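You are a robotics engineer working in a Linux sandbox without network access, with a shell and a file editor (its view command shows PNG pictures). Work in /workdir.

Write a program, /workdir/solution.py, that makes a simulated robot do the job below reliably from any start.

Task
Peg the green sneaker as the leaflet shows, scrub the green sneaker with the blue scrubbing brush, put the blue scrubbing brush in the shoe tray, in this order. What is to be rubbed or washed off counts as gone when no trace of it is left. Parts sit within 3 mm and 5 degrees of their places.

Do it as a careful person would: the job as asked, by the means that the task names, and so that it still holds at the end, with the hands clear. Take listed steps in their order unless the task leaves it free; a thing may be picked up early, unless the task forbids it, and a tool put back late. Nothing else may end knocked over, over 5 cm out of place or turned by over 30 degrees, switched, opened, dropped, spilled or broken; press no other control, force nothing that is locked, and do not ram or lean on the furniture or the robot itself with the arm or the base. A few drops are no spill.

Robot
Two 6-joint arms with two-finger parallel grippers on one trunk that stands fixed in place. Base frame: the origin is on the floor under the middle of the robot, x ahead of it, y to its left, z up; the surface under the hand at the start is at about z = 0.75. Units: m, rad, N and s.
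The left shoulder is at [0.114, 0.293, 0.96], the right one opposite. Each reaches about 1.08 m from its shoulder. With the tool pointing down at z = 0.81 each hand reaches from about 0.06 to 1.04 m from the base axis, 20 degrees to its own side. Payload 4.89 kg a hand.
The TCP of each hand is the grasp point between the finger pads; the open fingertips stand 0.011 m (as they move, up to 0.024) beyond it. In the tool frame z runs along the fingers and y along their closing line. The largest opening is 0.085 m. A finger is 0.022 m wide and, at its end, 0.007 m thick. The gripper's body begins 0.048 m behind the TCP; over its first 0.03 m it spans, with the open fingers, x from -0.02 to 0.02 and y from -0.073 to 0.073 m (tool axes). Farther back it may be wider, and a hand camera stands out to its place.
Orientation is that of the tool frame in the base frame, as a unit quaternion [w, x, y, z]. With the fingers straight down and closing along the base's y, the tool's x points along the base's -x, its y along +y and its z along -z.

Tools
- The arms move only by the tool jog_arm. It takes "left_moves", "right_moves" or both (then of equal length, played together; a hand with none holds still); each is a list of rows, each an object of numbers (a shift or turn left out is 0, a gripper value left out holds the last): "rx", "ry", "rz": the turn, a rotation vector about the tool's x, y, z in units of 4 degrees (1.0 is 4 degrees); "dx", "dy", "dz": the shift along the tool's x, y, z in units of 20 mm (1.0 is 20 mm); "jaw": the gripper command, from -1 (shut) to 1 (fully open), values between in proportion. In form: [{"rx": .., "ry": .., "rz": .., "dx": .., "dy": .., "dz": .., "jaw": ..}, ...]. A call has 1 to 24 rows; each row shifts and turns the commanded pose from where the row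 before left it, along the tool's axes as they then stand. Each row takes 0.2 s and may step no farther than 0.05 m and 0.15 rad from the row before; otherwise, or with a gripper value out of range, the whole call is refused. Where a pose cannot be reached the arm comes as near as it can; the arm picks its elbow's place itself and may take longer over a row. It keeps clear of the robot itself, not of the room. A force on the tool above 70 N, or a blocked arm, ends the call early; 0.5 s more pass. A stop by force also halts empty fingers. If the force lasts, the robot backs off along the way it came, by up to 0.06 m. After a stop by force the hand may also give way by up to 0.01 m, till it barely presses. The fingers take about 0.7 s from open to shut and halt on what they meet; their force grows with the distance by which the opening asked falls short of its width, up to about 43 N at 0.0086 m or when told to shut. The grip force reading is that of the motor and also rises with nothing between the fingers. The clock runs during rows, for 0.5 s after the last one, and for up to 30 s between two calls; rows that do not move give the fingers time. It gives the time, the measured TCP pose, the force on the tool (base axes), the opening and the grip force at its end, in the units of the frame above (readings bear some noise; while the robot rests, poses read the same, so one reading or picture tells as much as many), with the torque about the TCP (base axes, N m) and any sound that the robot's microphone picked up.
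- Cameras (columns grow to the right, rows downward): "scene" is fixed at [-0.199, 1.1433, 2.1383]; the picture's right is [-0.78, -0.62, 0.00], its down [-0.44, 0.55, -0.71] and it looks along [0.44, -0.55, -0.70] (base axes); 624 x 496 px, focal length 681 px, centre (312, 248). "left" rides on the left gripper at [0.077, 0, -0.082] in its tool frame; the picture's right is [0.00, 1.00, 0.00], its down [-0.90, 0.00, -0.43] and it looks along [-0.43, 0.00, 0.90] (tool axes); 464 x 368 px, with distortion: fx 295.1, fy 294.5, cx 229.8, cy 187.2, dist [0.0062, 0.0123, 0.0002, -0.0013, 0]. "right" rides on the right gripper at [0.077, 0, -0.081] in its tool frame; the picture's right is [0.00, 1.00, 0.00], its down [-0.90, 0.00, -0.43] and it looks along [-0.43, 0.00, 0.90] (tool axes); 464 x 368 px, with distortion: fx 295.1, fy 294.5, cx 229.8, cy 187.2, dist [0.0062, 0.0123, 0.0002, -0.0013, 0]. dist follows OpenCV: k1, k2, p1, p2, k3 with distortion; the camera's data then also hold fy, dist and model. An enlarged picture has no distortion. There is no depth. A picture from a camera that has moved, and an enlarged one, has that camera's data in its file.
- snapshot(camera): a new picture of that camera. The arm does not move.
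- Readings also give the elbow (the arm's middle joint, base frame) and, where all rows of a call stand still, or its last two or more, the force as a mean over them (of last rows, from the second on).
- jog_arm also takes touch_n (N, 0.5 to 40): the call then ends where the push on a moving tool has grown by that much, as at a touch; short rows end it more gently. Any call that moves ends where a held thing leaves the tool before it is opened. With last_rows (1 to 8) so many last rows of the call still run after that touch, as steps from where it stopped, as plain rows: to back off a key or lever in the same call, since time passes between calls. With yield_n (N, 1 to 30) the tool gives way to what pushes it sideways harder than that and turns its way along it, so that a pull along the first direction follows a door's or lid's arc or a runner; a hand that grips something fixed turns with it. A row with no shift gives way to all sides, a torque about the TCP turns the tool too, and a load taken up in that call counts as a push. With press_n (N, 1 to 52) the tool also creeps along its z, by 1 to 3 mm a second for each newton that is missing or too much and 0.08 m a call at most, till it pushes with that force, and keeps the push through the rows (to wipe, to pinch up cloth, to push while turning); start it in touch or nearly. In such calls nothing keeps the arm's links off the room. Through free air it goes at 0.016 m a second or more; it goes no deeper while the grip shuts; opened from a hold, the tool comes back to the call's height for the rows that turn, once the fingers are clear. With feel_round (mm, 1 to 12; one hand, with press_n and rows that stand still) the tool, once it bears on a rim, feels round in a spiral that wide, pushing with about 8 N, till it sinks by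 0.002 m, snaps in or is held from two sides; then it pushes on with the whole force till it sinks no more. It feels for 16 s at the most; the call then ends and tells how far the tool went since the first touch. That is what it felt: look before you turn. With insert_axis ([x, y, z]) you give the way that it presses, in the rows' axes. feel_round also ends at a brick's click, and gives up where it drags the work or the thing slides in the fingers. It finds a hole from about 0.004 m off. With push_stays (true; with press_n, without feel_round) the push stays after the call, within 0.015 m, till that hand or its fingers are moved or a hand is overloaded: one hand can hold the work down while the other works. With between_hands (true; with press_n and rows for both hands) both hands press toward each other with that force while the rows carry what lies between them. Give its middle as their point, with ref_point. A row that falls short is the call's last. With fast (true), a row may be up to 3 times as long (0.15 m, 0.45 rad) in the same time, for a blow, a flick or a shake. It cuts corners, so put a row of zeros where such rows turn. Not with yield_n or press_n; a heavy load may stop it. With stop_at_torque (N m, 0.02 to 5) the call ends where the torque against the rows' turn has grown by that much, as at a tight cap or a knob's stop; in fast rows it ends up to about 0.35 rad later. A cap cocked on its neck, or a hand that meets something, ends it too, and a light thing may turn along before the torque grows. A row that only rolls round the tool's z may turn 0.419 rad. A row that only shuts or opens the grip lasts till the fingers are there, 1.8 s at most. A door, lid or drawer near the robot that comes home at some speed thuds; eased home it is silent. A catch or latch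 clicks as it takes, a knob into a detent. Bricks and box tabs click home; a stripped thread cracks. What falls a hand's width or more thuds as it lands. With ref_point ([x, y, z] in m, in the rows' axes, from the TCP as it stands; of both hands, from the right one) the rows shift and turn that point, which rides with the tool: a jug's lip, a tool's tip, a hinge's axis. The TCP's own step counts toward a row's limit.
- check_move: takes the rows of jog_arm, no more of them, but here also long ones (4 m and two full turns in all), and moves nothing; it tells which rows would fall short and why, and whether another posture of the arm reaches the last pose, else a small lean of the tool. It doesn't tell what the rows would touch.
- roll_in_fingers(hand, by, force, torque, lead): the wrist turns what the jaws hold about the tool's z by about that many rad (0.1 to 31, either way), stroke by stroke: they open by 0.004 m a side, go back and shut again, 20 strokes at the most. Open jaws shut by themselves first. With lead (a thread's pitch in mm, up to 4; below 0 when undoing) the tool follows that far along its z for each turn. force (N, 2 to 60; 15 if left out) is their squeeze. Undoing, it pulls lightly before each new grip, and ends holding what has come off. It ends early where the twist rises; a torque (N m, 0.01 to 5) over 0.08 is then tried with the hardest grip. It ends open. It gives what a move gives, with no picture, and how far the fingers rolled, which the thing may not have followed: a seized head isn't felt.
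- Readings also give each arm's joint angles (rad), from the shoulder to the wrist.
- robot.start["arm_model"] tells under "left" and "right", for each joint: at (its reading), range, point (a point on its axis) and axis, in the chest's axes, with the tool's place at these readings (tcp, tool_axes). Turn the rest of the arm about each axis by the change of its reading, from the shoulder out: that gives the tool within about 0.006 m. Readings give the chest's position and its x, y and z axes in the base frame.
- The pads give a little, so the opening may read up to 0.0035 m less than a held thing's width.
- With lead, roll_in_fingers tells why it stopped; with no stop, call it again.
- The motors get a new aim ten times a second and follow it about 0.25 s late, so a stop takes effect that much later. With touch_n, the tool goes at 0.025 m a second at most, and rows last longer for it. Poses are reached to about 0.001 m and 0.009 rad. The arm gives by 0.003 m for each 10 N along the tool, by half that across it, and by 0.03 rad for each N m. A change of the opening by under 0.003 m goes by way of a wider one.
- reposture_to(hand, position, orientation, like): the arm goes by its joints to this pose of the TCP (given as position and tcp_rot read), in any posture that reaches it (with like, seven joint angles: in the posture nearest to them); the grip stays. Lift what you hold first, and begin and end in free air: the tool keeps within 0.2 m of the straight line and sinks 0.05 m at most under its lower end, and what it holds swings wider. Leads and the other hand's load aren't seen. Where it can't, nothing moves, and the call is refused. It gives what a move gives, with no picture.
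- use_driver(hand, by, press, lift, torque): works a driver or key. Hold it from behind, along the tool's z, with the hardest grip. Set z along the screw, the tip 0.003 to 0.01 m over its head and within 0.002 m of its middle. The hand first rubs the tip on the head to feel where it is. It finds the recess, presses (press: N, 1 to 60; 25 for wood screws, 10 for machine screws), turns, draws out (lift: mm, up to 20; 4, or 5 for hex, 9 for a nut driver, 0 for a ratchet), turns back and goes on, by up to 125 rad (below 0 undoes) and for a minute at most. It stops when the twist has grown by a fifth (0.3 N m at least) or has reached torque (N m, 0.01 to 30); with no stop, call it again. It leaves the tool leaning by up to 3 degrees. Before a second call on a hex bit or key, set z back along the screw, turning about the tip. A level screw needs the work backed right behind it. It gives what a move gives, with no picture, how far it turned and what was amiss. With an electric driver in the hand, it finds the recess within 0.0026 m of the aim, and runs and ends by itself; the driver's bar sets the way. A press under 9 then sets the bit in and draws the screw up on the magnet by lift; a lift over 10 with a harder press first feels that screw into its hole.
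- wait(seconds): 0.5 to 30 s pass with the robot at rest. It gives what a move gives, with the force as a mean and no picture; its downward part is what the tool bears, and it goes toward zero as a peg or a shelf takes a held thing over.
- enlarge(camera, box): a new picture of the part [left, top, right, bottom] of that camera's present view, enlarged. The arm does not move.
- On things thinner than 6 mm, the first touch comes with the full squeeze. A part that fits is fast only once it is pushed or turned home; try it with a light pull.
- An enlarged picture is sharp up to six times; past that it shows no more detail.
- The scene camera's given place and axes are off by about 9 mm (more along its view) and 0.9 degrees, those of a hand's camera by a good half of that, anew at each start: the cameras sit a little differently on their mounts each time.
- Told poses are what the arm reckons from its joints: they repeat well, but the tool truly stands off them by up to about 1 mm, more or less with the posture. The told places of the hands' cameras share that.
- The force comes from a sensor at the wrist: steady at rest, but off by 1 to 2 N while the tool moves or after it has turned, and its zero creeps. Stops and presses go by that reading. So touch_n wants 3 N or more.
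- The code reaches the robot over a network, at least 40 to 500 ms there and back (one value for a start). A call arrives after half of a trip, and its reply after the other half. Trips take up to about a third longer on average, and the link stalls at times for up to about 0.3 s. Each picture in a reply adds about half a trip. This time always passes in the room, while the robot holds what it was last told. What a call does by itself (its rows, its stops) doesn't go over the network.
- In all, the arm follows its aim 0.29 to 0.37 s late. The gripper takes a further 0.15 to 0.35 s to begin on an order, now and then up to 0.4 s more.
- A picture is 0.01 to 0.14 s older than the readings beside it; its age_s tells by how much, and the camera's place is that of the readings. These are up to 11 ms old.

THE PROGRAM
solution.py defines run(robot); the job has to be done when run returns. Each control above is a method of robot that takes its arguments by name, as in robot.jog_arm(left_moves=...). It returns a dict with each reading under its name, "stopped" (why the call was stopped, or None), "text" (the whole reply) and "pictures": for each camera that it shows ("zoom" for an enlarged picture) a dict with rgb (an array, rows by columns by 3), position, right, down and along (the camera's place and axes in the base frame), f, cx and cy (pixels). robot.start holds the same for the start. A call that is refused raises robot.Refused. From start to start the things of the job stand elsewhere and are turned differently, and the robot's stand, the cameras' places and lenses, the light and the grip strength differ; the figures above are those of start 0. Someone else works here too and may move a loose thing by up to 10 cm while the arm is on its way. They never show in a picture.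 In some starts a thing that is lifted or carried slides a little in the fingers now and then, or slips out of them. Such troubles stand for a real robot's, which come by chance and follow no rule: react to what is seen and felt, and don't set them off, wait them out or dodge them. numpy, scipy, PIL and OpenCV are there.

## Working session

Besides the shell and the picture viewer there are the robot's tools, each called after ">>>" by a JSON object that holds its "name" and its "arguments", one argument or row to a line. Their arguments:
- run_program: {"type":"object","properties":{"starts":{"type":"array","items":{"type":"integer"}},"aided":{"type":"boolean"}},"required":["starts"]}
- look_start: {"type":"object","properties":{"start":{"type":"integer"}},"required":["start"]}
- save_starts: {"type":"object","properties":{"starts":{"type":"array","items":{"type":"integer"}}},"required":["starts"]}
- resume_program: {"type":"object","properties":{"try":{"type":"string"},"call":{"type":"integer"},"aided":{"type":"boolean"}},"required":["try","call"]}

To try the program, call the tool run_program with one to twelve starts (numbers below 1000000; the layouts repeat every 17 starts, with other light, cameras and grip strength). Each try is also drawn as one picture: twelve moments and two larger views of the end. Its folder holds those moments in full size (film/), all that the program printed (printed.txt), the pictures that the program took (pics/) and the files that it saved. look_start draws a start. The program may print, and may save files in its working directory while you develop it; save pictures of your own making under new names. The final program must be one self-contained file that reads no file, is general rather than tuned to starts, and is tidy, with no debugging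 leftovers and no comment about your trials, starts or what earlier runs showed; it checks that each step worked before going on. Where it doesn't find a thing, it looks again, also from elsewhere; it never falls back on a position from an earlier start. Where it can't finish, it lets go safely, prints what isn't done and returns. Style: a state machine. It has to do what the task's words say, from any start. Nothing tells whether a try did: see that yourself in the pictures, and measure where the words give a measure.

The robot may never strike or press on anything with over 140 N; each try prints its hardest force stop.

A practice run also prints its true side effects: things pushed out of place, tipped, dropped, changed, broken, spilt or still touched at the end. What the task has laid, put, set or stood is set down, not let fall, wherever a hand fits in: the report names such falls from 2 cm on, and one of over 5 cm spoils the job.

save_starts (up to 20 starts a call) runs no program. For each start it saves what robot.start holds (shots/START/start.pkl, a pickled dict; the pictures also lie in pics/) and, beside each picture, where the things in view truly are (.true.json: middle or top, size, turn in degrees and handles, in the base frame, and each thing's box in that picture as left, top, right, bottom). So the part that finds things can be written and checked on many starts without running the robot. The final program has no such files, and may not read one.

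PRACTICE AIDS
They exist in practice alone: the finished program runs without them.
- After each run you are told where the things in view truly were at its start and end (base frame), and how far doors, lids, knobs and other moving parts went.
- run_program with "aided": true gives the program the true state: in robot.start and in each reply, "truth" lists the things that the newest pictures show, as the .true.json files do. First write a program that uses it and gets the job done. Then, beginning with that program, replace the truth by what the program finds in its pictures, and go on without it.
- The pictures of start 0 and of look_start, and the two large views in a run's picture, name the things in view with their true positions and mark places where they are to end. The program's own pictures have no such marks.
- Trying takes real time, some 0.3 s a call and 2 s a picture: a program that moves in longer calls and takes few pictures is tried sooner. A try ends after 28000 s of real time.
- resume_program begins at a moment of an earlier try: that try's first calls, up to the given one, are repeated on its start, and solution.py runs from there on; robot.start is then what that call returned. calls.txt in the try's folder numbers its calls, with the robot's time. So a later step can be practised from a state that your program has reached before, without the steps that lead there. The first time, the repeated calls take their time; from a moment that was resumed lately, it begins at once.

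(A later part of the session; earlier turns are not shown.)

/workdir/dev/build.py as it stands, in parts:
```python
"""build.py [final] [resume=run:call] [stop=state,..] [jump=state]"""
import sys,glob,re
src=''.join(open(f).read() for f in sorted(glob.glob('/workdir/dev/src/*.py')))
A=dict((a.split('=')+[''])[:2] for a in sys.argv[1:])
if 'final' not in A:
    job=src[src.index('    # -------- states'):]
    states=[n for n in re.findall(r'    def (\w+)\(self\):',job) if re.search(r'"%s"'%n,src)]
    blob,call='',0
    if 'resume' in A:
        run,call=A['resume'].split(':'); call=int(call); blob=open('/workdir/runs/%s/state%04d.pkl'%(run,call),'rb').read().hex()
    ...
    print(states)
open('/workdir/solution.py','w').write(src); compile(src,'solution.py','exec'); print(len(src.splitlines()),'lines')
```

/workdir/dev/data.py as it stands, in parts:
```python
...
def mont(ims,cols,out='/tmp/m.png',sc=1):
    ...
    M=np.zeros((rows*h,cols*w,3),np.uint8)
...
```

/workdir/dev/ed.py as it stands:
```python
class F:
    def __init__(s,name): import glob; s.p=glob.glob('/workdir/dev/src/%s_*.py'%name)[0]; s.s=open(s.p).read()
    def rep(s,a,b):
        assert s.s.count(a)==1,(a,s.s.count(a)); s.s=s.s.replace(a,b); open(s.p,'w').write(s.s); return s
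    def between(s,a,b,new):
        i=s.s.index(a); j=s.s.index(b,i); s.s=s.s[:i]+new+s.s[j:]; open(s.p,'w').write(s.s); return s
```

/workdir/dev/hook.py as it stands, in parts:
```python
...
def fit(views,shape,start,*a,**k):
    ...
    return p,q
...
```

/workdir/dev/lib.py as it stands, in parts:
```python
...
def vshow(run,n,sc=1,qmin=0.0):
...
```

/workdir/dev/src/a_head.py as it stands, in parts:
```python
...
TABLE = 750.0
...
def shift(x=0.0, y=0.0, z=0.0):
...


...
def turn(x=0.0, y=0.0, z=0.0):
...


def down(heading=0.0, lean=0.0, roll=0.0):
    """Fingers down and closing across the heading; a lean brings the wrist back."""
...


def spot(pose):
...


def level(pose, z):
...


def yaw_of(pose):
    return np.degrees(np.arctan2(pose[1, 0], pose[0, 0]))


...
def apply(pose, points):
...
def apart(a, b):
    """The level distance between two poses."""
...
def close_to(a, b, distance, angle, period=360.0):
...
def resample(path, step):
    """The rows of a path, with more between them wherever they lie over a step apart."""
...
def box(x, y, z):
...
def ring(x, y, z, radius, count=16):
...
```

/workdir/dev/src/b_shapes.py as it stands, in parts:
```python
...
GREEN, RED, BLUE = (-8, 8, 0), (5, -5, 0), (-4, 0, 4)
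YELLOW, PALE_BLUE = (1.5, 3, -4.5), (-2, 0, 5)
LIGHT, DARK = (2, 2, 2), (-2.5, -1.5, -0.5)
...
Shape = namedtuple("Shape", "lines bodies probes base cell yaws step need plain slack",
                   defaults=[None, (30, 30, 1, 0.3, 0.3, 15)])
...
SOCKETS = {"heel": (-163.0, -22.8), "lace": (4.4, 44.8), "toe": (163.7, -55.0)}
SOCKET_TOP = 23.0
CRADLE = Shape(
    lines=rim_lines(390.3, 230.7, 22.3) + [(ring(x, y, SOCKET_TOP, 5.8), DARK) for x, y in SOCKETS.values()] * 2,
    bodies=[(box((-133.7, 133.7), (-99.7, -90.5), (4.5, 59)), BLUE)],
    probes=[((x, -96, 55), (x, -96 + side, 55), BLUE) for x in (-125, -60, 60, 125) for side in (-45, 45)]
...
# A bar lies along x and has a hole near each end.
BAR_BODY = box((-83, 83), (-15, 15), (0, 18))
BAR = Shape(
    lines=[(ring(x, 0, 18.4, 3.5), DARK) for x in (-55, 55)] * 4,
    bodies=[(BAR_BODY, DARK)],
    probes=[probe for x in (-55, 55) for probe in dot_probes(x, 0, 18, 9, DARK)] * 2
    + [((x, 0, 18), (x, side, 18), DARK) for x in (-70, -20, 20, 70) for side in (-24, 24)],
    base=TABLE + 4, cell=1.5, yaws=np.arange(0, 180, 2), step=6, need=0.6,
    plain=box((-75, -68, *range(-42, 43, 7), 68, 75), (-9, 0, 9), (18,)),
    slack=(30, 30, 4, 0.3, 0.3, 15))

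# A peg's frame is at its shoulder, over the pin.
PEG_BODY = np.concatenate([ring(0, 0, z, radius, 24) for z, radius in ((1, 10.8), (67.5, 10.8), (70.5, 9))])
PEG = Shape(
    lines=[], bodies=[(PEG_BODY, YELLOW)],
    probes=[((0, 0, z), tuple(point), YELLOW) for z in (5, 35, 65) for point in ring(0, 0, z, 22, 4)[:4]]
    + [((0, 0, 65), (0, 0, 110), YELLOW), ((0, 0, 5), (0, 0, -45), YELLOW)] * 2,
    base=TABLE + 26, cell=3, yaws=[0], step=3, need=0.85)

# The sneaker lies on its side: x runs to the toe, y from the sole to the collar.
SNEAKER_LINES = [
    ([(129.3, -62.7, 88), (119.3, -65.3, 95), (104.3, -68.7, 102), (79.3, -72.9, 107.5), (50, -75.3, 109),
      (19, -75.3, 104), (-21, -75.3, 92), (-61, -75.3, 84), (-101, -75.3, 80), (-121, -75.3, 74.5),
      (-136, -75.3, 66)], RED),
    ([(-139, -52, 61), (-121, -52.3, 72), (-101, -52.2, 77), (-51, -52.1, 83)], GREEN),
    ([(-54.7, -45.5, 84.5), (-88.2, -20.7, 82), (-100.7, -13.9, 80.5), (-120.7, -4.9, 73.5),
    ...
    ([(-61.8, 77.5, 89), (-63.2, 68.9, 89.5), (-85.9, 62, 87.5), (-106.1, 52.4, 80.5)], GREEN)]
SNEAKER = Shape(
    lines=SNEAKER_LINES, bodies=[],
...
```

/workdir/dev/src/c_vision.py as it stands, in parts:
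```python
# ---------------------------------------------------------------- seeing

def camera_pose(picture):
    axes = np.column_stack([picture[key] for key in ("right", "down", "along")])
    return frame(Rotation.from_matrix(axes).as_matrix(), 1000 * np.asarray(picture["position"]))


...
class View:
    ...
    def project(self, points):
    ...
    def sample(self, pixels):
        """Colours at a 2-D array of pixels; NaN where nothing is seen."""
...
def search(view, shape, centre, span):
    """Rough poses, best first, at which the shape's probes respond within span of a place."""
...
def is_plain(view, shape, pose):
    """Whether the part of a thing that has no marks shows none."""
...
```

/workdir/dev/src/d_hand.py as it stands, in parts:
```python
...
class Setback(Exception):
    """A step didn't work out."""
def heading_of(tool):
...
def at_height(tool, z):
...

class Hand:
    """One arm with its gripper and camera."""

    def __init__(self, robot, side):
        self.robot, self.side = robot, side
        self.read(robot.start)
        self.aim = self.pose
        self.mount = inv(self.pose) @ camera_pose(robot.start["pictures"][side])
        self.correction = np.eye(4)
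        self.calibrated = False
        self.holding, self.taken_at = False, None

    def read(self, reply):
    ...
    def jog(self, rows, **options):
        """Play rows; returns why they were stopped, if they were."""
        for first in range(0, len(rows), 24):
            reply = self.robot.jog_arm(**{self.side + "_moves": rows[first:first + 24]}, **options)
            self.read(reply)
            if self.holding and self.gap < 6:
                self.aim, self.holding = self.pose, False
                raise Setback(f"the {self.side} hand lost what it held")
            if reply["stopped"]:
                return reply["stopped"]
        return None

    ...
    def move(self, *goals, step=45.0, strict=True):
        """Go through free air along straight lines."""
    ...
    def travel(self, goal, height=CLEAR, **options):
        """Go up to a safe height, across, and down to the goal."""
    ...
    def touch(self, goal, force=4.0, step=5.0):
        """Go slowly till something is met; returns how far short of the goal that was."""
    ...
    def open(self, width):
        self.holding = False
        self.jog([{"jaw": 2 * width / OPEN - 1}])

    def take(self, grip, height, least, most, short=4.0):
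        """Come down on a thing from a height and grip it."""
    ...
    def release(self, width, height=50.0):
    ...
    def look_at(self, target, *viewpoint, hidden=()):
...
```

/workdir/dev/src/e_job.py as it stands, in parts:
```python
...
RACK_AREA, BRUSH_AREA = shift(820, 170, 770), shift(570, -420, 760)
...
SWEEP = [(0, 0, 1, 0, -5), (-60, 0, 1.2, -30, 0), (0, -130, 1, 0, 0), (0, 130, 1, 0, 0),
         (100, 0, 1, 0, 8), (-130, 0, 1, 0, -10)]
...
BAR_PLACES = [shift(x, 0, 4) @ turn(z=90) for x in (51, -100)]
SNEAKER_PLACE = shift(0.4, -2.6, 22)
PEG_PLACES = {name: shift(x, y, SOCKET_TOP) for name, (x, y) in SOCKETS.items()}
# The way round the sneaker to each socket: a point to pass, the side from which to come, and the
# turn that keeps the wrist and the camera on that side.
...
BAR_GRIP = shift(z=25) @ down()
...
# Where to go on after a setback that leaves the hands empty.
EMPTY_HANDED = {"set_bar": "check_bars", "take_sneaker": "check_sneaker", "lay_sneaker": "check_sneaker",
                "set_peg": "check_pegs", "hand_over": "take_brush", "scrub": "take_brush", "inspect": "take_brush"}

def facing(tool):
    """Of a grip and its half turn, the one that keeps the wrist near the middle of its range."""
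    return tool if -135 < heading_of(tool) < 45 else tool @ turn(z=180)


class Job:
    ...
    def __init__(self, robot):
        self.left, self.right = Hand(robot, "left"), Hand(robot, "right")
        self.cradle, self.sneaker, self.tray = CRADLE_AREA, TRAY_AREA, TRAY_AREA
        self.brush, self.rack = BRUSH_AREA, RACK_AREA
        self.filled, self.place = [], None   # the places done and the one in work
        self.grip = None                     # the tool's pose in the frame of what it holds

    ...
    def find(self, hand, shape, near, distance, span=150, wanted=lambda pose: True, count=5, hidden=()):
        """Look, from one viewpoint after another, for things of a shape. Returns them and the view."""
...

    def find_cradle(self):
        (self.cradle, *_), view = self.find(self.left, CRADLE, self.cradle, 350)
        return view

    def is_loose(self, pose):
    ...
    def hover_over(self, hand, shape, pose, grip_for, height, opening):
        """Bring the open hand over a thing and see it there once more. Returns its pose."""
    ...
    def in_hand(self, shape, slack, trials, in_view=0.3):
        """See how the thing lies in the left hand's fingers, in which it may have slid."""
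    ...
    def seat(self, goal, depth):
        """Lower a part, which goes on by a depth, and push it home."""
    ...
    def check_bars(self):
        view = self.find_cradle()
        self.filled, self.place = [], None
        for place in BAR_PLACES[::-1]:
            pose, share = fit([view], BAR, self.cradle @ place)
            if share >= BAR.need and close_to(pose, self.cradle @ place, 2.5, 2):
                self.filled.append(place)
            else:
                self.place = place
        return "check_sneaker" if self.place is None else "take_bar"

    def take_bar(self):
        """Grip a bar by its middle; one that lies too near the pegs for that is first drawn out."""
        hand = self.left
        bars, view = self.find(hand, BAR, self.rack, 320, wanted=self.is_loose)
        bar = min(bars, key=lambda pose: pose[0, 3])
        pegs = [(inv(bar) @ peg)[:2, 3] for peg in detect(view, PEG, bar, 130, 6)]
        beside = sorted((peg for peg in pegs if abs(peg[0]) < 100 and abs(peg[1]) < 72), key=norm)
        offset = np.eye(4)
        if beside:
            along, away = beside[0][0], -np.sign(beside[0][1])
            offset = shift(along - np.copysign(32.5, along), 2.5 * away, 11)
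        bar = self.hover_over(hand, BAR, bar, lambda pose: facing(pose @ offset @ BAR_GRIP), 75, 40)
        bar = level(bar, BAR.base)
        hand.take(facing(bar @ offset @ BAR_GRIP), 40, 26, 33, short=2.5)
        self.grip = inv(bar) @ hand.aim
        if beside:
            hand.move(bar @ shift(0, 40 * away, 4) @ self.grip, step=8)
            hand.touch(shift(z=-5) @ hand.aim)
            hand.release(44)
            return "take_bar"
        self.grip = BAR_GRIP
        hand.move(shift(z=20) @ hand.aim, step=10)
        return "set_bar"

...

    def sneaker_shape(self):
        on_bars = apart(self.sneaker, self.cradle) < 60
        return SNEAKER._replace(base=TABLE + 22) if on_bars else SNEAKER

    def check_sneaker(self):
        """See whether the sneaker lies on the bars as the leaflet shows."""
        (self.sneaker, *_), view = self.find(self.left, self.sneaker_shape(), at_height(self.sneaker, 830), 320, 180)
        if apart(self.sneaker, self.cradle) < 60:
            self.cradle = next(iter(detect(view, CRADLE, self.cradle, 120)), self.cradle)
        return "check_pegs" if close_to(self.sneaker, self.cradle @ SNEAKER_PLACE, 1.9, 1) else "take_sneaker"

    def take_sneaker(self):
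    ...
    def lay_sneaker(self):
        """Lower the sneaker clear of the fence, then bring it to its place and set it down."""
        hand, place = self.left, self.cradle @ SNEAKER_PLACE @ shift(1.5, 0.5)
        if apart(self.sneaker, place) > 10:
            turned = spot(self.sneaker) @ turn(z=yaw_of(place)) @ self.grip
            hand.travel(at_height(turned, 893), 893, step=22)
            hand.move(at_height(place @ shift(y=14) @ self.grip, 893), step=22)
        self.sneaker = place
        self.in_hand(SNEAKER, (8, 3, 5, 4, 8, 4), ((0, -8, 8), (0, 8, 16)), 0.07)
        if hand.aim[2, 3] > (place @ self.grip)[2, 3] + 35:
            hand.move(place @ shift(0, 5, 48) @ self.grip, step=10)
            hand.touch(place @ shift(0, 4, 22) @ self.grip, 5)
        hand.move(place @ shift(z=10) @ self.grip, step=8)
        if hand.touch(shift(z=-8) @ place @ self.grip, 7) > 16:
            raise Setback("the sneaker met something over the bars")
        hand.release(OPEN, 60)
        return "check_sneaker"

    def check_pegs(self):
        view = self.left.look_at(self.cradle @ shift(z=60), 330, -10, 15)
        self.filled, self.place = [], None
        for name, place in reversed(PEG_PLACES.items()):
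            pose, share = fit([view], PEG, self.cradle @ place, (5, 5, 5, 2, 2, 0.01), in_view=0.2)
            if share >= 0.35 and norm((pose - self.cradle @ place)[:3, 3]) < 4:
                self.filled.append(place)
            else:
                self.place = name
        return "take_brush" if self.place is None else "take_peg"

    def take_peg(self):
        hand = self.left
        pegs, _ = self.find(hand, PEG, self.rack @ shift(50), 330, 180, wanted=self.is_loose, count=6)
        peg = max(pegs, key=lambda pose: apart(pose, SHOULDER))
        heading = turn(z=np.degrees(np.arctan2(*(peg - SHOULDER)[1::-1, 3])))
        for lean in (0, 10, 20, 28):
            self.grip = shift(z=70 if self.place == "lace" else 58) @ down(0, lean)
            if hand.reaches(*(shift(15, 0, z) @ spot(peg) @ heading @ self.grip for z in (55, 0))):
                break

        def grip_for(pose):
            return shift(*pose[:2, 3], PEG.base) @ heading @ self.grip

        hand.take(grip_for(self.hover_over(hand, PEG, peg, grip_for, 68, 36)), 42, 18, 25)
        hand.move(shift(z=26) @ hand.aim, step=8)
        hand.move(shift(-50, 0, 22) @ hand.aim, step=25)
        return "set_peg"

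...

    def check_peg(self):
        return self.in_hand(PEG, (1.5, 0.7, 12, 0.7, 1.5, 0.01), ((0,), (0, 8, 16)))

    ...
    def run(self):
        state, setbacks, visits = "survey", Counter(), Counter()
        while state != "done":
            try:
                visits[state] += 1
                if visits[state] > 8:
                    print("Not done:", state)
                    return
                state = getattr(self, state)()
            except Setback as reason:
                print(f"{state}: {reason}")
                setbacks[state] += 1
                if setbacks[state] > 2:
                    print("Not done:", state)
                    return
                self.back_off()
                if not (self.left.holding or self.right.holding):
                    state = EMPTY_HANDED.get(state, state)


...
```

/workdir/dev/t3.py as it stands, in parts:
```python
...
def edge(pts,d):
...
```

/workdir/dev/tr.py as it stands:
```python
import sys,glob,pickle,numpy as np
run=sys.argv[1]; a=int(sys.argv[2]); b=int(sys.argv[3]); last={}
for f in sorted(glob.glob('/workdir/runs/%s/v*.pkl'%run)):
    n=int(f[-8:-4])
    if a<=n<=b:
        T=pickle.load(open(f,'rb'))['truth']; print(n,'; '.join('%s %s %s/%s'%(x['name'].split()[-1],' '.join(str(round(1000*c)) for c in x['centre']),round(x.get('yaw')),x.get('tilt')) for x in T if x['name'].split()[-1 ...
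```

```bash
cd /workdir/dev && W=175 ./lg 023_start45 27 46 | grep -v "fit.*q 0\.[0-4]\|PEG"; grep -h "in_hand SNEAKER\|fit SNEAKER\|fit CRADLE" ../runs/023_start43/log.txt | awk '$1>120' | awk '!s[$1 $4]++' | cut -c1-130;  python tr.py 023_start43 90 190 sneaker | awk 'NR%3==1'; for r in 28 36; do grep -h "in_hand SNEAKER\|fit SNEAKER\|fit CRADLE" ../runs/023_start$r/log.txt | awk '$1>68' | awk '!s[$1 $4]++' | cut -c1-130; done
```

```text
 27 45.1 jog l 1 -1.0 [769.8 172.4 778.5] F [0.0,-0.2,0.2] M [0.05,0.1,-0.01] gap 0.03 42.3 
 28 46.8 jog l 3 [769.7 172.6 798.4] F [0.2,0.0,-2.4] M [0.0,0.05,-0.04] gap 0.03 42.6 
 28 46.8 STATE set_bar
 29 49.9 jog l 17 [667.1 88.6 820.1] F [-2.0,1.5,-1.2] M [-0.19,-0.25,0.01] gap 0.0 29.3 row 12 (left hand): the held thing left the tool {'stopped in row 12 (left hand)': 'th
 29 49.9 SETBACK the left hand lost what it held
 30 51.0 jog r 1 [ 480.1 -400. 1080.6] F [0.8,-0.1,0.1] M [0.01,0.12,0.02] gap 0.0853 0.1 
 31 52.1 jog l 1 [667.1 87.4 821.4] F [-2.6,0.9,-0.4] M [-0.14,-0.31,0.0] gap 0.0 29.8 
 32 53.7 jog l 3 [667.2 87.5 861.9] F [-2.6,0.6,-0.7] M [-0.1,-0.31,-0.01] gap 0.0 29.2 
 32 53.7 STATE check_bars
 33 56.0 jog l 7 [ 604.5 74. 1008.6] F [-4.5,1.2,0.7] M [-0.19,-0.55,0.04] gap 0.0 29.6 
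 34 56.0 fit CRADLE (588.0 75.3 750.1 | yaw -90.0 tilt 0.1) q 0.86 d [ 0.3 -0. 0.1 0.1 0.1 -0. ]
 34 56.0 fit CRADLE (588.0 75.3 750.1 | yaw -90.0 tilt 0.1) q 0.86 d [ 0.3 -4. 0.1 0.1 0.1 0. ]
 34 56.0 STATE take_bar
 35 58.8 jog l 6 [840.5 168.1 998.3] F [-4.8,1.0,0.4] M [-0.18,-0.59,0.05] gap 0.0 28.7 
 36 58.8 fit BAR (823.4 170.1 752.9 | yaw 86.6 tilt 0.0) q 0.86 d [ 0.2 -0.4 -1.1 0. -0. 0.6]
 37 61.3 jog l 1 -0.05882352941176472 [840.6 169.1 998.2] F [-4.8,1.4,0.5] M [-0.24,-0.59,0.06] gap 0.04 0.1 
 38 65.0 jog l 14 [819. 136.8 864.2] F [-0.2,0.2,-0.4] M [-0.04,-0.01,-0.01] gap 0.04 0.1 
 39 65.0 fit BAR (823.1 169.5 752.9 | yaw 86.8 tilt 0.0) q 0.87 d [-0.6 0.3 0. -0. 0. 0.2]
 40 66.8 jog l 2 [818.6 137.4 830.7] F [0.3,0.0,-0.5] M [0.01,0.04,-0.01] gap 0.04 0.0 
 41 69.5 jog l 9 {'touch_n': 5} [818.7 137.2 790.5] F [-1.0,-0.9,1.1] M [0.14,-0.02,0.01] gap 0.04 0.0 
 42 71.2 jog l 1 -1.0 [818.8 137.3 789.8] F [0.2,0.0,1.2] M [0.0,-0.02,0.0] gap 0.03 42.9 
 43 73.3 jog l 6 [778.5 139.2 794. ] F [0.2,-0.4,-1.9] M [0.05,0.05,0.0] gap 0.03 43.6 
 44 74.6 jog l 2 {'touch_n': 4.0} [778.5 139.3 789.8] F [-0.7,0.2,0.6] M [0.07,-0.12,-0.02] gap 0.03 43.2 
 45 76.1 jog l 1 0.03529411764705892 [778.5 139.4 788.7] F [-0.1,0.1,0.6] M [-0.03,-0.03,0.01] gap 0.044 0.0 
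 46 77.8 jog l 4 [778. 139.3 839.2] F [0.0,-0.4,0.4] M [0.03,-0.01,-0.01] gap 0.044 0.1 
 46 77.8 STATE take_bar
 121  233.2      fit SNEAKER (546.7 167.9 772.2 | yaw -89.8 tilt 0.0) q 0.84 d [-3.2 -1.8  0.2 -0.  -0.   0.1]
 121  233.2      fit CRADLE (550.4 166.5 750.6 | yaw -89.9 tilt 0.2) q 0.63 d [ 0.1 -0.3  0.6  0.1 -0.1  0. ]
 124  239.1      fit SNEAKER (547.2 168.2 772.2 | yaw -89.8 tilt 0.1) q 0.78 d [-0.4  0.5  0.1 -0.  -0.   0. ]
 129  249.1      in_hand SNEAKER (546.7 167.8 785.5 | yaw -87.6 tilt 2.3) q 0.83 of 9 slid [-0.3  0.1 -6.3 -1.6 -1.2  2.2]
 135  261.1      fit SNEAKER (546.1 164.8 772.4 | yaw -90.6 tilt 0.0) q 0.87 d [-0.2 -2.1  0.4 -0.  -0.  -0.7]
 135  261.1      fit CRADLE (550.5 166.6 750.7 | yaw -89.9 tilt 0.1) q 0.62 d [-0.1  0.2  0.7  0.1 -0.1 -0. ]
 138  267.1      fit SNEAKER (546.5 165.5 772.5 | yaw -90.6 tilt 0.1) q 0.77 d [-0.7  0.3  0.1 -0.  -0.  -0. ]
 143  277.0      in_hand SNEAKER (545.3 164.1 783.7 | yaw -88.7 tilt 2.6) q 0.83 of 9 slid [-0.4  0.2 -6.1 -1.7 -0.8  1.7]
 149  288.1      fit SNEAKER (545.6 165.4 772.3 | yaw -90.5 tilt 0.0) q 0.84 d [-0.6 -2.7  0.3 -0.  -0.  -0.6]
 149  288.1      fit CRADLE (550.5 166.8 750.7 | yaw -89.9 tilt 0.1) q 0.62 d [-0.1 -0.   0.7  0.1 -0.  -0. ]
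 152  294.1      fit SNEAKER (546.0 165.7 772.4 | yaw -90.5 tilt 0.1) q 0.77 d [-0.3  0.4  0.  -0.  -0.   0. ]
 157  303.8      in_hand SNEAKER (545.5 165.2 785.6 | yaw -88.6 tilt 2.4) q 0.79 of 9 slid [-0.5  0.1 -5.7 -1.7 -0.7  2. ]
 163  315.2      fit SNEAKER (546.0 165.0 772.4 | yaw -90.4 tilt 0.0) q 0.84 d [-0.1 -2.4  0.4 -0.  -0.  -0.5]
 163  315.2      fit CRADLE (550.4 166.8 750.8 | yaw -89.9 tilt 0.1) q 0.63 d [-0.  -0.1  0.8  0.1 -0.1  0. ]
 166  321.2      fit SNEAKER (546.8 165.3 772.5 | yaw -90.4 tilt 0.1) q 0.75 d [-0.4  0.8  0.1 -0.  -0.   0. ]
 171  331.0      in_hand SNEAKER (546.1 159.6 786.4 | yaw -88.3 tilt 2.9) q 0.82 of 9 slid [ 4.9 -0.6 -5.6 -2.2 -1.4  1.8]
 177  342.6      fit SNEAKER (547.8 170.3 772.2 | yaw -91.2 tilt 0.0) q 0.85 d [-5.4 -0.4  0.2 -0.  -0.  -1.3]
 177  342.6      fit CRADLE (550.3 166.8 750.6 | yaw -89.9 tilt 0.2) q 0.64 d [-0.  -0.1  0.6  0.1 -0.1 -0. ]
 180  348.6      fit SNEAKER (548.5 170.7 772.2 | yaw -91.2 tilt 0.1) q 0.76 d [-0.4  0.7  0.1 -0.  -0.   0. ]
 185  358.6      in_hand SNEAKER (548.2 173.3 787.2 | yaw -90.1 tilt 2.1) q 0.83 of 9 slid [-3.1  0.2 -5.2 -1.9  1.3  1.1]
93 sneaker 547 165 822 -91/89
107 sneaker 547 165 822 -90/89
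121 sneaker 547 169 822 -90/89
135 sneaker 547 165 822 -91/89
149 sneaker 546 166 822 -90/89
163 sneaker 546 165 822 -90/89
177 sneaker 548 171 822 -91/89
  71  118.2      fit CRADLE (587.4 75.1 749.7 | yaw -90.0 tilt 0.0) q 0.87 d [ 0.1  0.4 -0.3  0.   0.  -0. ]
  73  121.3      fit SNEAKER (651.1 401.6 754.1 | yaw 179.9 tilt 0.0) q 0.91 d [-4.1  0.4  0.1 -0.  -0.  -0.1]
  76  129.4      fit SNEAKER (651.1 401.3 754.0 | yaw 179.9 tilt 0.0) q 0.83 d [ 0.   0.3 -0.1 -0.  -0.   0. ]
  85  156.8      in_hand SNEAKER (598.3 72.5 823.5 | yaw -88.8 tilt 2.4) q 0.87 of 9 slid [ 0.6  0.2 -5.8 -1.9 -1.   1.1]
  93  170.2      fit SNEAKER (584.4 73.8 772.0 | yaw -90.3 tilt 0.0) q 0.92 d [-0.7 -0.9  0.  -0.  -0.  -0.3]
  93  170.2      fit CRADLE (587.0 75.1 750.1 | yaw -89.9 tilt 0.1) q 0.64 d [-0.  -0.5  0.1 -0.   0.   0.1]
  70  122.7      fit CRADLE (654.7 -25.4 748.9 | yaw -91.4 tilt 0.2) q 0.90 d [-0.4 -1.6 -1.1  0.1 -0.1  0.5]
  72  125.9      fit SNEAKER (709.7 297.0 753.4 | yaw -0.1 tilt 0.1) q 0.93 d [-3.3 -0.  -0.6  0.1  0.  -0.1]
  75  130.0      fit SNEAKER (709.2 296.2 753.2 | yaw -0.3 tilt 0.1) q 0.89 d [-0.4 -0.8 -0.2 -0.  -0.  -0.2]
  82  146.5      in_hand SNEAKER (667.6 -27.5 823.7 | yaw -90.8 tilt 1.5) q 0.80 of 9 slid [-1.3  1.2 -4.6 -1.4  0.9  0.6]
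  90  159.3      fit SNEAKER (653.1 -26.9 771.6 | yaw -91.5 tilt 0.1) q 0.90 d [-0.3  0.6 -0.4 -0.  -0.1 -0.1]
  90  159.3      fit CRADLE (654.3 -25.0 749.6 | yaw -91.4 tilt 0.1) q 0.64 d [-0.3 -0.4 -0.4  0.1 -0.   0. ]
  93  164.2      fit SNEAKER (653.8 -25.7 771.6 | yaw -91.6 tilt 0.1) q 0.78 d [-1.2  0.6 -0.  -0.   0.  -0.1]
  98  172.3      in_hand SNEAKER (653.9 -26.4 787.0 | yaw -91.3 tilt 1.9) q 0.80 of 9 slid [-1.2  1.5 -4.6 -1.8  0.9  0.1]
 104  181.3      fit SNEAKER (652.6 -26.4 771.7 | yaw -91.9 tilt 0.1) q 0.89 d [-0.5  0.5 -0.3 -0.  -0.1 -0.5]
 104  181.3      fit CRADLE (654.1 -24.7 749.7 | yaw -91.4 tilt 0.1) q 0.65 d [-0.3 -0.1 -0.3  0.1 -0.  -0. ]
```

```bash
cd /workdir/dev && ./py <<'E'
ims=[vshow('023_start45',34,1,2),vshow('023_start45',36,1,2),vshow('023_start45',67,1,0.5),vshow('023_start43',115,1),vshow('023_start28',115,1),vshow('023_start36',128,1)]
mont(ims,3)
E
W=175 ./lg 023_start36 104 130 | grep -v "fit.*q 0\.[0-4]\|PEG.*q 1.00 d"; W=175 ./lg 023_start28 104 130 | grep -v "fit.*q 0\.[0-4]\|PEG.*q 1.00 d"
```

```text
 104 181.3 fit SNEAKER (652.6 -26.4 771.7 | yaw -91.9 tilt 0.1) q 0.89 d [-0.5 0.5 -0.3 -0. -0.1 -0.5]
 104 181.3 fit SNEAKER (652.6 -26.4 771.7 | yaw -91.9 tilt 0.1) q 0.89 d [-3.5 0.5 -0.3 -0. -0.1 -1.9]
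 104 181.3 fit CRADLE (654.1 -24.7 749.7 | yaw -91.4 tilt 0.1) q 0.65 d [-0.3 -0.1 -0.3 0.1 -0. -0. ]
 104 181.3 fit CRADLE (654.1 -24.7 749.7 | yaw -91.4 tilt 0.1) q 0.65 d [-0.3 -0.1 -0.3 0.1 -0. -1.4]
 104 181.3 STATE check_pegs
 105 183.3 jog l 3 [ 593.4 -13.4 1039.4] F [-1.4,-2.7,-1.4] M [0.3,-0.19,0.08] gap 0.0848 0.1 
 106 183.3 STATE take_peg
 107 186.0 jog l 8 [ 875.8 162. 1007. ] F [-2.6,-1.9,-1.5] M [0.2,-0.33,-0.02] gap 0.0848 0.0 
 108 186.9 jog l 1 [ 876.1 162.8 1007.2] F [-2.4,-1.8,-1.7] M [0.16,-0.29,-0.02] gap 0.0848 0.2 
 109 186.9 fit PEG (819.4 160.3 776.0 | yaw -0.1 tilt 0.0) q 0.77 d [ 3.4 5.3 -0. -0. -0. -0.1]
 113 189.0 jog l 1 -0.15294117647058825 [ 876.1 162.8 1007.2] F [-2.2,-1.7,-1.4] M [0.14,-0.26,-0.03] gap 0.0364 0.1 
 114 190.8 jog l 6 [937.7 4.6 902.5] F [-1.5,-3.2,-0.8] M [0.34,-0.18,0.15] gap 0.0364 0.0 
 116 192.1 jog l 2 [937.8 4.5 876. ] F [-1.4,-2.9,-0.8] M [0.32,-0.16,0.14] gap 0.0364 0.0 
 117 194.6 jog l 9 {'touch_n': 5} [937.8 4.6 833.3] F [0.0,-0.2,0.0] M [0.01,0.01,0.0] gap 0.0364 0.1 
 118 196.1 jog l 1 -1.0 [937.8 4.5 833.2] F [0.1,0.3,-0.2] M [-0.02,0.02,-0.03] gap 0.022 37.9 
 119 197.6 jog l 4 [938. 4.7 860. ] F [0.1,0.4,-1.2] M [-0.08,-0.02,-0.05] gap 0.022 38.0 
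 120 198.9 jog l 3 [887.5 4.7 881.1] F [0.3,0.0,-1.2] M [-0.01,0.0,-0.02] gap 0.022 37.8 
 120 198.9 STATE set_peg
 121 202.2 jog l 13 [788.5 152.8 879.5] F [1.6,2.2,0.5] M [-0.21,0.13,-0.05] gap 0.022 37.8 
 122 204.5 jog l 8 [635.5 147.8 878.6] F [1.5,2.5,1.3] M [-0.19,0.12,-0.05] gap 0.022 38.2 
 123 204.5 in_hand PEG (635.8 148.9 821.3 | yaw -91.5 tilt 0.3) q 0.90 of 3 slid [-1.2 0.2 0.7 -0.1 -0.2 -0. ]
 124 205.5 jog l 1 [635.1 146.4 877.8] F [1.4,2.3,0.7] M [-0.22,0.12,-0.04] gap 0.022 37.9 
 125 206.8 jog l 3 [635. 137. 858.2] F [1.1,2.8,1.0] M [-0.28,0.08,-0.01] gap 0.022 37.6 
 126 208.8 jog l 8 {'touch_n': 5} [634.8 138.2 835.8] F [-0.2,-0.2,-0.3] M [0.04,-0.04,0.0] gap 0.022 37.6 row 7 (left touch 
 127 210.7 jog l 6 {'press_n': 12,'insert_axis': [0.34,-0.0,0.94]} [635.5 138. 830.7] F [-1.6,3.1,12.2] M [0.08,0.18,-0.07] gap 0.022 37.8 
 128 210.7 in_hand PEG (636.1 139.4 773.7 | yaw -91.7 tilt 0.0) q 0.90 of 3 slid [ 0.2 0.1 0.3 -0.1 -0.2 -0. ]
 128 210.7 Traceback (most recent call last):
 128 210.7 END
 104 185.1 jog l 9 {'touch_n': 5} [870.9 101.8 833.3] F [0.2,0.3,0.1] M [-0.03,0.05,0.01] gap 0.0363 0.0 
 105 186.5 jog l 1 -1.0 [870.9 101.8 833.3] F [-0.3,0.2,0.3] M [-0.01,-0.05,0.02] gap 0.0215 28.7 
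 106 188.2 jog l 4 [870.9 102. 859.5] F [0.0,0.3,-1.0] M [-0.01,0.04,0.01] gap 0.0215 29.2 
 107 189.7 jog l 3 [820.9 101.5 881.9] F [0.3,0.0,-0.6] M [0.03,0.08,0.0] gap 0.0215 29.5 
 107 189.7 STATE set_peg
 108 193.1 jog l 13 [716.5 255.6 879.6] F [-0.6,1.2,-2.3] M [-0.21,-0.09,0.04] gap 0.0215 28.5 
 109 195.6 jog l 8 [564.3 247.2 880.2] F [-0.7,2.0,-2.8] M [-0.33,-0.08,0.06] gap 0.0215 29.3 
 110 195.6 in_hand PEG (564.5 248.2 823.1 | yaw -90.1 tilt 0.5) q 1.00 of 3 slid [-0.7 0.4 0.9 -0. 0.1 -0. ]
 111 196.9 jog l 1 [563.9 246.4 878.8] F [-0.9,1.6,-2.9] M [-0.3,-0.11,0.05] gap 0.0215 29.2 
 112 198.4 jog l 3 [563.4 237.3 858.6] F [-1.0,2.1,-2.2] M [-0.38,-0.11,0.05] gap 0.0215 28.6 
 113 200.7 jog l 8 {'touch_n': 5} [564.2 237.3 831.5] F [0.4,-0.1,1.2] M [0.04,-0.11,0.02] gap 0.0215 28.8 row 8 (left touch 
 114 202.8 jog l 6 {'press_n': 12,'insert_axis': [0.0,0.0,1.0]} [564.4 237.4 831.4] F [-2.1,-0.2,12.0] M [0.11,0.11,0.02] gap 0.0215 29.0 
 115 202.8 in_hand PEG (564.7 238.1 774.9 | yaw -90.2 tilt 0.1) q 1.00 of 3 slid [-0.1 -0. 0.5 -0. -0.1 0. ]
 115 202.8 Traceback (most recent call last):
 115 202.8 END
```

View /tmp/m.png

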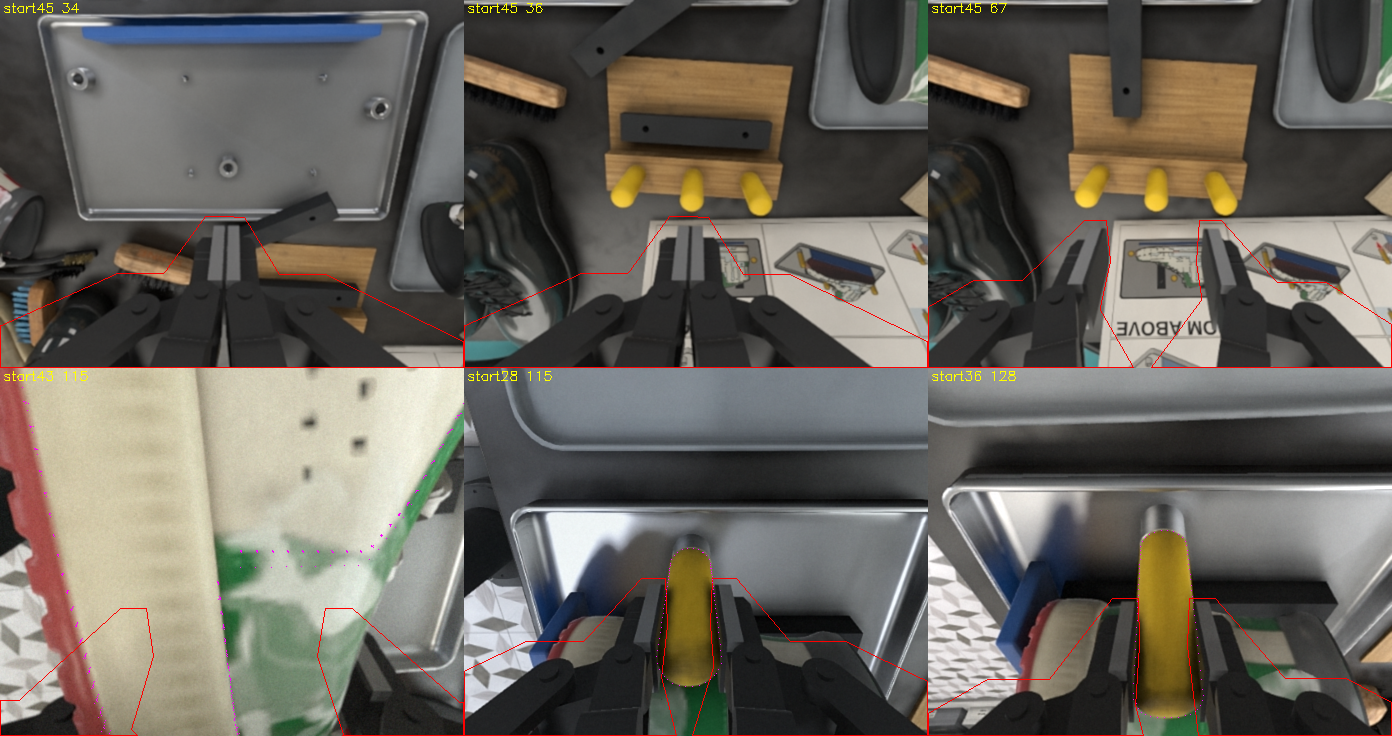

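```bash
cd /workdir/dev && cat > /tmp/e.py <<'E'
exec(open('/workdir/dev/ed.py').read())
a=F('a')
a.rep('''def yaw_of(pose):''','''def unrolled(pose, height):
    """The pose of a rod, whose axis lies at a height over its origin, with its roll taken out."""
    pitch = -np.degrees(np.arcsin(pose[2, 0]))
    return spot(pose @ shift(z=height)) @ turn(z=yaw_of(pose)) @ turn(y=pitch) @ shift(z=-height)


def yaw_of(pose):''')
b=F('b')
b.rep('''CRADLE = Shape(''','''FENCE = box((-133.7, 133.7), (-99.7, -90.5), (4.5, 59))
CRADLE = Shape(''')
b.rep("bodies=[(box((-133.7, 133.7), (-99.7, -90.5), (4.5, 59)), BLUE)]","bodies=[(FENCE, BLUE)]")
b.rep('''BAR_BODY = box((-83, 83), (-15, 15), (0, 18))
''','')
b.rep("bodies=[(BAR_BODY, DARK)]","bodies=[(box((-83, 83), (-15, 15), (0, 18)), DARK)]")
b.rep('''    slack=(30, 30, 4, 0.3, 0.3, 15))
''','''    slack=(30, 30, 4, 0.3, 0.3, 15))
BAR_ON_EDGE = Shape(
    lines=[], bodies=[(box((-83, 83), (-9, 9), (0, 30)), DARK)],
    probes=[((x, 0, 30), (x, side, 30), DARK) for x in range(-72, 73, 36) for side in (-26, 26)]
    + [((x, 0, 30), (1.3 * x, 0, 30), DARK) for x in (-76, 76)] * 2,
    base=TABLE + 4, cell=2.5, yaws=np.arange(0, 180, 3), step=4, need=0.7,
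    plain=box(range(-70, 71, 10), (-4, 0, 4), (30,)))
''')
b.rep('''# The sneaker lies on its side''','''PEG_LYING_DOWN = shift(35, 0, 11) @ turn(y=-90)   # its pin points along x
LYING_PEG = Shape(
    lines=[], bodies=[(apply(PEG_LYING_DOWN, PEG_BODY), YELLOW)],
    probes=[((x, 0, 20), (x, side, 20), YELLOW) for x in (-25, 0, 25) for side in (-19, 19)]
    + [((x, 0, 20), (1.6 * x, 0, 20), YELLOW) for x in (-28, 28)],
    base=TABLE + 2, cell=3, yaws=np.arange(0, 180, 10), step=3, need=0.6)

# The sneaker lies on its side''')
b.rep('''SNEAKER = Shape(''','''SNEAKER_OUTLINE = [(x, y, 65) for x, y in ((-146, -78), (-139, 57), (-45, 82), (-22, 73), (-22, 45), (35, 7),
                                           (142, -32), (148, -60), (70, -82), (-146, -78))]
SNEAKER = Shape(''')
c=F('c')
c.s+='''def detect_askew(view, shapes, centre, span):
    """Shapes and rough poses of things that may lie propped on others, best first."""
    found = []
    for shape, lift in itertools.product(shapes, (0, 10, 20, 32)):
        for rough in itertools.islice(search(view, shape._replace(base=shape.base + lift), centre, span), 3):
            pose, share = fit([view], shape, rough, ASKEW, shape.cell + 6, 0.8)
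            if share >= 0.75 * shape.need and is_plain(view, shape, pose):
                found.append((share, shape, pose))
    return [entry[1:] for entry in sorted(found, key=lambda entry: -entry[0])]


def pin_contrast(views, peg):
    """How much the place of a lying peg's pin differs from what is beside it."""
    pin, beside = (apply(peg, box((41, 45, 49), y, (13,))) for y in ((-3, -1.5, 0, 1.5, 3), (-12, -10, 10, 12)))
    colours = [[view.sample(view.project(points)[None])[0] for points in (pin, beside)] for view in views]
    return np.nansum([abs(inner - np.median(outer, 0)).mean() for inner, outer in colours])


'''
c.rep('''# ---------------------------------------------------------------- seeing

''','''# ---------------------------------------------------------------- seeing

ASKEW = (30, 30, 15, 20, 15, 15)   # the slack of a fit to a thing that has fallen


''')
d=F('d')
d.rep("self.holding, self.taken_at = False, None","self.holding, self.taken_at, self.let_go_at = False, None, None")
d.rep("self.aim, self.holding = self.pose, False","self.aim, self.let_go_at, self.holding = self.pose, self.pose, False")
d.rep('''        self.holding = False
        self.jog([{"jaw": 2''','''        if self.holding:
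            self.let_go_at, self.holding = self.pose, False
        self.jog([{"jaw": 2''')
d.rep('''class Hand:''','''def room(tool, opening, points):
    """How far the gripper and its camera stay from some points as they come in along the fingers."""
    local, half = apply(inv(tool), points), opening / 2
    local[:, 1] = abs(local[:, 1])
    parts = [((-11, half - 6), (11, half + 9, 22)), ((-16, 0), (16, half + 34, -19)),
             ((-38, 0), (38, 73, -48)), ((0, 0), (105, 35, -58))]
    return min(np.c_[low - local[:, :2], local - high].max(1).min() for low, high in parts)


class Hand:''')
e=F('e')
e.rep('''SNEAKER_PLACE = shift(0.4, -2.6, 22)''','''SNEAKER_PLACE = shift(0.8, -2.6, 22)''')
e.rep('''# The way round the sneaker''','''SPARE_PLACE = shift(-45, 10, 4) @ turn(z=90)   # where a bar can lie between the pins
# The way round the sneaker''')
e.between('''EMPTY_HANDED = {''','''def facing''','''EMPTY_HANDED = {"take_bar": "check_bars", "set_bar": "check_bars", "retrieve_bar": "check_bars",
                "take_sneaker": "check_sneaker", "lay_sneaker": "check_sneaker",
                "take_peg": "check_pegs", "set_peg": "check_pegs", "stand_peg": "retrieve_peg",
                "hand_over": "take_brush", "scrub": "take_brush", "inspect": "take_brush"}


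def peg_grip(height, lean):
    """The grip whose fingertips lie on a peg's axis, at a height over its shoulder."""
    return shift(z=height) @ down(0, lean) @ shift(z=-24)


''')
e.rep('''        self.brush, self.rack = BRUSH_AREA, RACK_AREA
''','''        self.brush, self.bar = BRUSH_AREA, RACK_AREA
        self.rack = RACK_AREA                # where the last peg was taken from
''')
e.rep('''        self.grip = None  ''','''        self.taken = 0                       # how many of the places should be done by now
        self.allowance = np.zeros(2)         # for the sneaker's shift as it is set down
        self.visits = Counter()
        self.grip = None  ''')
e.rep('''    def find_cradle(self):''','''    def find_fallen(self, hand, shapes, near, distance):
        """Look from two sides for a thing that may lie askew. Returns its shape, its pose and the views."""
        for x, y, farther, heading, lean in SWEEP:
            target = shift(x, y) @ at_height(near, TABLE + 20)
            view = hand.look_at(target, distance * farther, heading, lean)
            roughs = [rough for rough in detect_askew(view, shapes, target, 150) if self.is_loose(rough[1])]
            if roughs:
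                views = [view, hand.look_at(roughs[0][1], distance, heading - 75, 15)]
                fits = [(shape, *fit(views, shape, pose, ASKEW, 12)) for shape, pose in roughs[:8]]
                fits = [entry for entry in fits if entry[2] >= entry[0].need and entry[1][2, 3] > TABLE - 6]
                if fits:
                    return *max(fits, key=lambda entry: entry[2] - apart(entry[1], near) / 400)[:2], views
        raise Setback("what has fallen wasn't seen")

    def roomiest(self, state, grips, opening):
        """Of some grips in the order of their merit, one with room in the cradle; at each try another."""
        pins = np.concatenate([apply(place, box((-55, 55), (0,), (12,))) for place in BAR_PLACES])
        lines = [line for line, _ in CRADLE.lines[:4]] + [FENCE[[3, 7]], *pins[:, None]]
        lines += [ring(x, y, SOCKET_TOP, 11) for x, y in SOCKETS.values()]
        if close_to(self.sneaker, self.cradle, 20, 20):
            lines += [apply(SNEAKER_PLACE, line) for line in [SNEAKER_OUTLINE, *dict(SNEAKER_LINES)]]
        points = apply(self.cradle, np.concatenate([resample(line, 5) for line in lines]))
        ranked = sorted(grips, key=lambda grip: -min(room(grip, opening, points), 5))
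        return ranked[(self.visits[state] - 1) % 3]

    def find_cradle(self):''')
e.rep("*dict(SNEAKER_LINES)]]","*(line for line, _ in SNEAKER_LINES)]]")
e.rep('''        return "check_sneaker" if self.place is None else "take_bar"
''','''        if self.place is None:
            self.taken = 0
            return "check_sneaker"
        return "retrieve_bar" if len(self.filled) < self.taken else "take_bar"
''')
e.rep("self.find(hand, BAR, self.rack, 320, wanted=self.is_loose)","self.find(hand, BAR, self.bar, 320, wanted=self.is_loose)")
e.rep('''        self.grip = inv(bar) @ hand.aim
        if beside:''','''        self.grip, self.taken, self.bar = inv(bar) @ hand.aim, len(self.filled) + 1, RACK_AREA
        if beside:''')
e.rep('''    def sneaker_shape(self):''','''    def retrieve_bar(self):
        """Lay a fallen bar on the cradle's floor, and tip it over if it lies on its edge."""
        hand, spare = self.left, self.cradle @ SPARE_PLACE
        shape, bar, _ = self.find_fallen(hand, (BAR, BAR_ON_EDGE), hand.let_go_at, 330)
        bar = facing(unrolled(bar, 9 if shape is BAR else 15) @ down()) @ inv(down())
        grip = self.roomiest("retrieve_bar", [bar @ shift(x) @ BAR_GRIP for x in (0, -22, 22, -44, 44)], 46)
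        hand.open(46)
        hand.travel(shift(z=60) @ grip)
        hand.take(grip, 35, 15, 37, short=8)
        self.grip = inv(bar) @ hand.aim
        hand.travel(shift(z=25) @ spare @ self.grip, 860, step=22)
        hand.touch(shift(z=-10) @ spare @ self.grip)
        on_edge = hand.gap < 24
        hand.release(44, 22)
        if on_edge:
            hand.move(at_height(hand.aim, TABLE + 50), step=10)
            hand.touch(hand.aim @ shift(y=-34), 10)
            hand.move(shift(z=30) @ hand.aim, step=15)
        self.bar = spare
        return "take_bar"

    def sneaker_shape(self):''')
e.rep('''        return "check_pegs" if close_to(self.sneaker, self.cradle @ SNEAKER_PLACE, 1.9, 1) else "take_sneaker"
''','''        place = self.cradle @ SNEAKER_PLACE
        if close_to(self.sneaker, place, min(1.2 + 0.35 * self.visits["lay_sneaker"], 2.5), 1.3):
            return "check_pegs"
        if apart(self.sneaker, place) < 6:
            self.allowance -= 0.7 * (inv(place) @ self.sneaker)[:2, 3]
        return "take_sneaker"
''')
e.rep("self.cradle @ SNEAKER_PLACE @ shift(1.5, 0.5)","self.cradle @ SNEAKER_PLACE @ shift(*self.allowance + 0.5)")
e.rep("self.in_hand(SNEAKER, (8, 3, 5, 4, 8, 4), ((0, -8, 8), (0, 8, 16)), 0.07)","self.in_hand(SNEAKER, (1.5, 3, 6, 4, 8, 4), ((0,), (0, 8, 16)), 0.07)")
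e.rep('''        return "take_brush" if self.place is None else "take_peg"
''','''        if self.place is None:
            return "take_brush"
        return "retrieve_peg" if len(self.filled) < self.taken else "take_peg"
''')
e.rep("self.find(hand, PEG, self.rack @ shift(50), 330, 180,","self.find(hand, PEG, RACK_AREA @ shift(50), 330, 180,")
e.rep('''shift(z=70 if self.place == "lace" else 58) @ down(0, lean)''','''peg_grip(46 if self.place == "lace" else 34, lean)''')
e.rep('''        hand.move(shift(z=26) @ hand.aim, step=8)
''','''        self.rack, self.taken = hand.aim @ inv(self.grip), len(self.filled) + 1
        hand.move(shift(z=26) @ hand.aim, step=8)
''')
e.rep('''    def check_peg(self):''','''    def retrieve_peg(self):
        """Lay a fallen peg in the tray, with its pin away from the robot."""
        hand = self.left
        _, peg, views = self.find_fallen(hand, (LYING_PEG,), hand.let_go_at, 300)
        peg = unrolled(peg, 11)
        peg = max(peg, peg @ turn(z=180), key=lambda pose: pin_contrast(views, pose))
        spare = shift(*self.tray[:2, 3], TABLE + 4)
        if close_to(peg, spare, 50, 12):
            self.peg = level(peg, TABLE + 4)
            return "stand_peg"
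        grips = [facing(peg @ shift(x, 0, 26.5) @ down()) for x in (0, -14, 14, -26, 26)]
        grips += [grip @ turn(z=180) for grip in grips if abs(heading_of(grip @ turn(z=180))) < 145]
        grip = self.roomiest("retrieve_peg", grips, 36)
        hand.open(36)
        hand.travel(shift(z=70) @ grip)
        hand.take(grip, 35, 18, 25, short=6)
        self.grip = inv(peg) @ hand.aim
        hand.travel(shift(z=20) @ spare @ self.grip, 935, step=25)
        hand.touch(shift(z=-10) @ spare @ self.grip, 3)
        hand.release(30)
        return "retrieve_peg"

    def stand_peg(self):
        """Grip the lying peg aslant; half a turn of the wrist stands it up, to go back into the rack."""
        hand, self.grip = self.left, peg_grip(32, 45)

        def grip_for(pose):
            return level(pose, TABLE + 4) @ PEG_LYING_DOWN @ turn(z=180) @ self.grip

        hand.take(grip_for(self.hover_over(hand, LYING_PEG, self.peg, grip_for, 60, 40)), 25, 18, 25)
        hand.move(shift(z=90) @ hand.aim, step=15)
        hand.move(hand.aim @ turn(z=90), hand.aim @ turn(z=180), step=30)
        hand.travel(shift(-45, 0, 48) @ self.rack @ self.grip, 890, step=25)
        self.check_peg()
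        self.seat(self.rack @ self.grip, 18.5)
        hand.open(34)
        hand.move(hand.aim @ shift(z=-50), step=15)
        return "take_peg"

    def check_peg(self):''')
e.rep('''        state, setbacks, visits = "survey", Counter(), Counter()''','''        state, setbacks, visits = "survey", Counter(), self.visits''')
E
python /tmp/e.py && python build.py && sed -n 1,60p kin.py
```

```text
['survey', 'check_bars', 'take_bar', 'set_bar', 'retrieve_bar', 'check_sneaker', 'take_sneaker', 'lay_sneaker', 'check_pegs', 'take_peg', 'set_peg', 'retrieve_peg', 'stand_peg', 'take_brush', 'hand_over', 'scrub', 'inspect', 'stow']
1203 lines
import numpy as np, pickle
from scipy.spatial.transform import Rotation as Rot
from xlib import down
class Arm:
    def __init__(s,start,h):
        m=start['arm_model'][h]; s.at=np.array(m['at']); s.rng=np.array(m['range']); s.pt=np.array(m['point'])+start['chest position']; s.ax=np.array(m['axis'])
        s.tcp=np.array(m['tcp'])+start['chest position']; s.R=np.array(m['tool_axes']).T; s.J=[0,1,3,4,5,6]
    def fk(s,q):
        R=np.eye(3); t=np.zeros(3); P=[];A=[]
        for j in s.J:
            P.append(R@s.pt[j]+t); A.append(R@s.ax[j])
            Rj=Rot.from_rotvec(s.ax[j]*(q[j]-s.at[j])).as_matrix()
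            t=R@(s.pt[j]-Rj@s.pt[j])+t; R=R@Rj
        return R@s.tcp+t,R@s.R,np.array(P),np.array(A)
    def ik(s,p,R,q=None,it=60):
        q=s.at.copy() if q is None else q.copy()
        for i in range(it):
            pp,RR,P,A=s.fk(q); e=np.r_[p-pp,0.3*Rot.from_matrix(R@RR.T).as_rotvec()]
            if np.linalg.norm(e)<1e-4: break
            J=np.r_[np.cross(A,pp-P).T,0.3*A.T]
            dq=J.T@np.linalg.solve(J@J.T+1e-4*np.eye(6),e); dq*=min(1,0.3/np.abs(dq).max())
            q[s.J]+=dq; q=np.clip(q,s.rng[:,0],s.rng[:,1])
        return q,np.linalg.norm(e)
if __name__=='__main__':
    st=pickle.load(open('/workdir/shots/0/start.pkl','rb'))
    np.set_printoptions(precision=2,suppress=True,linewidth=150)
    L=Arm(st,'left')
    for p in [(0.937,0.005,0.83),(0.937,0.005,0.90),(0.885,0.07,0.77),(0.885,0.07,0.85),(0.937,0.285,0.9),(0.61,-0.2,0.9),(0.63,-0.2,0.98),(0.71,-0.04,0.98)]:
        for pitch in (0,10,20,30):
            az=np.degrees(np.arctan2(p[1]-0.42,p[0]-0.06))
            q,e=L.ik(np.array(p),down(0,pitch)); q2,e2=L.ik(np.array(p),down(az,pitch)); print(p,pitch,q,round(e,4),'| radial',q2[3].round(2),round(e2,4))
```

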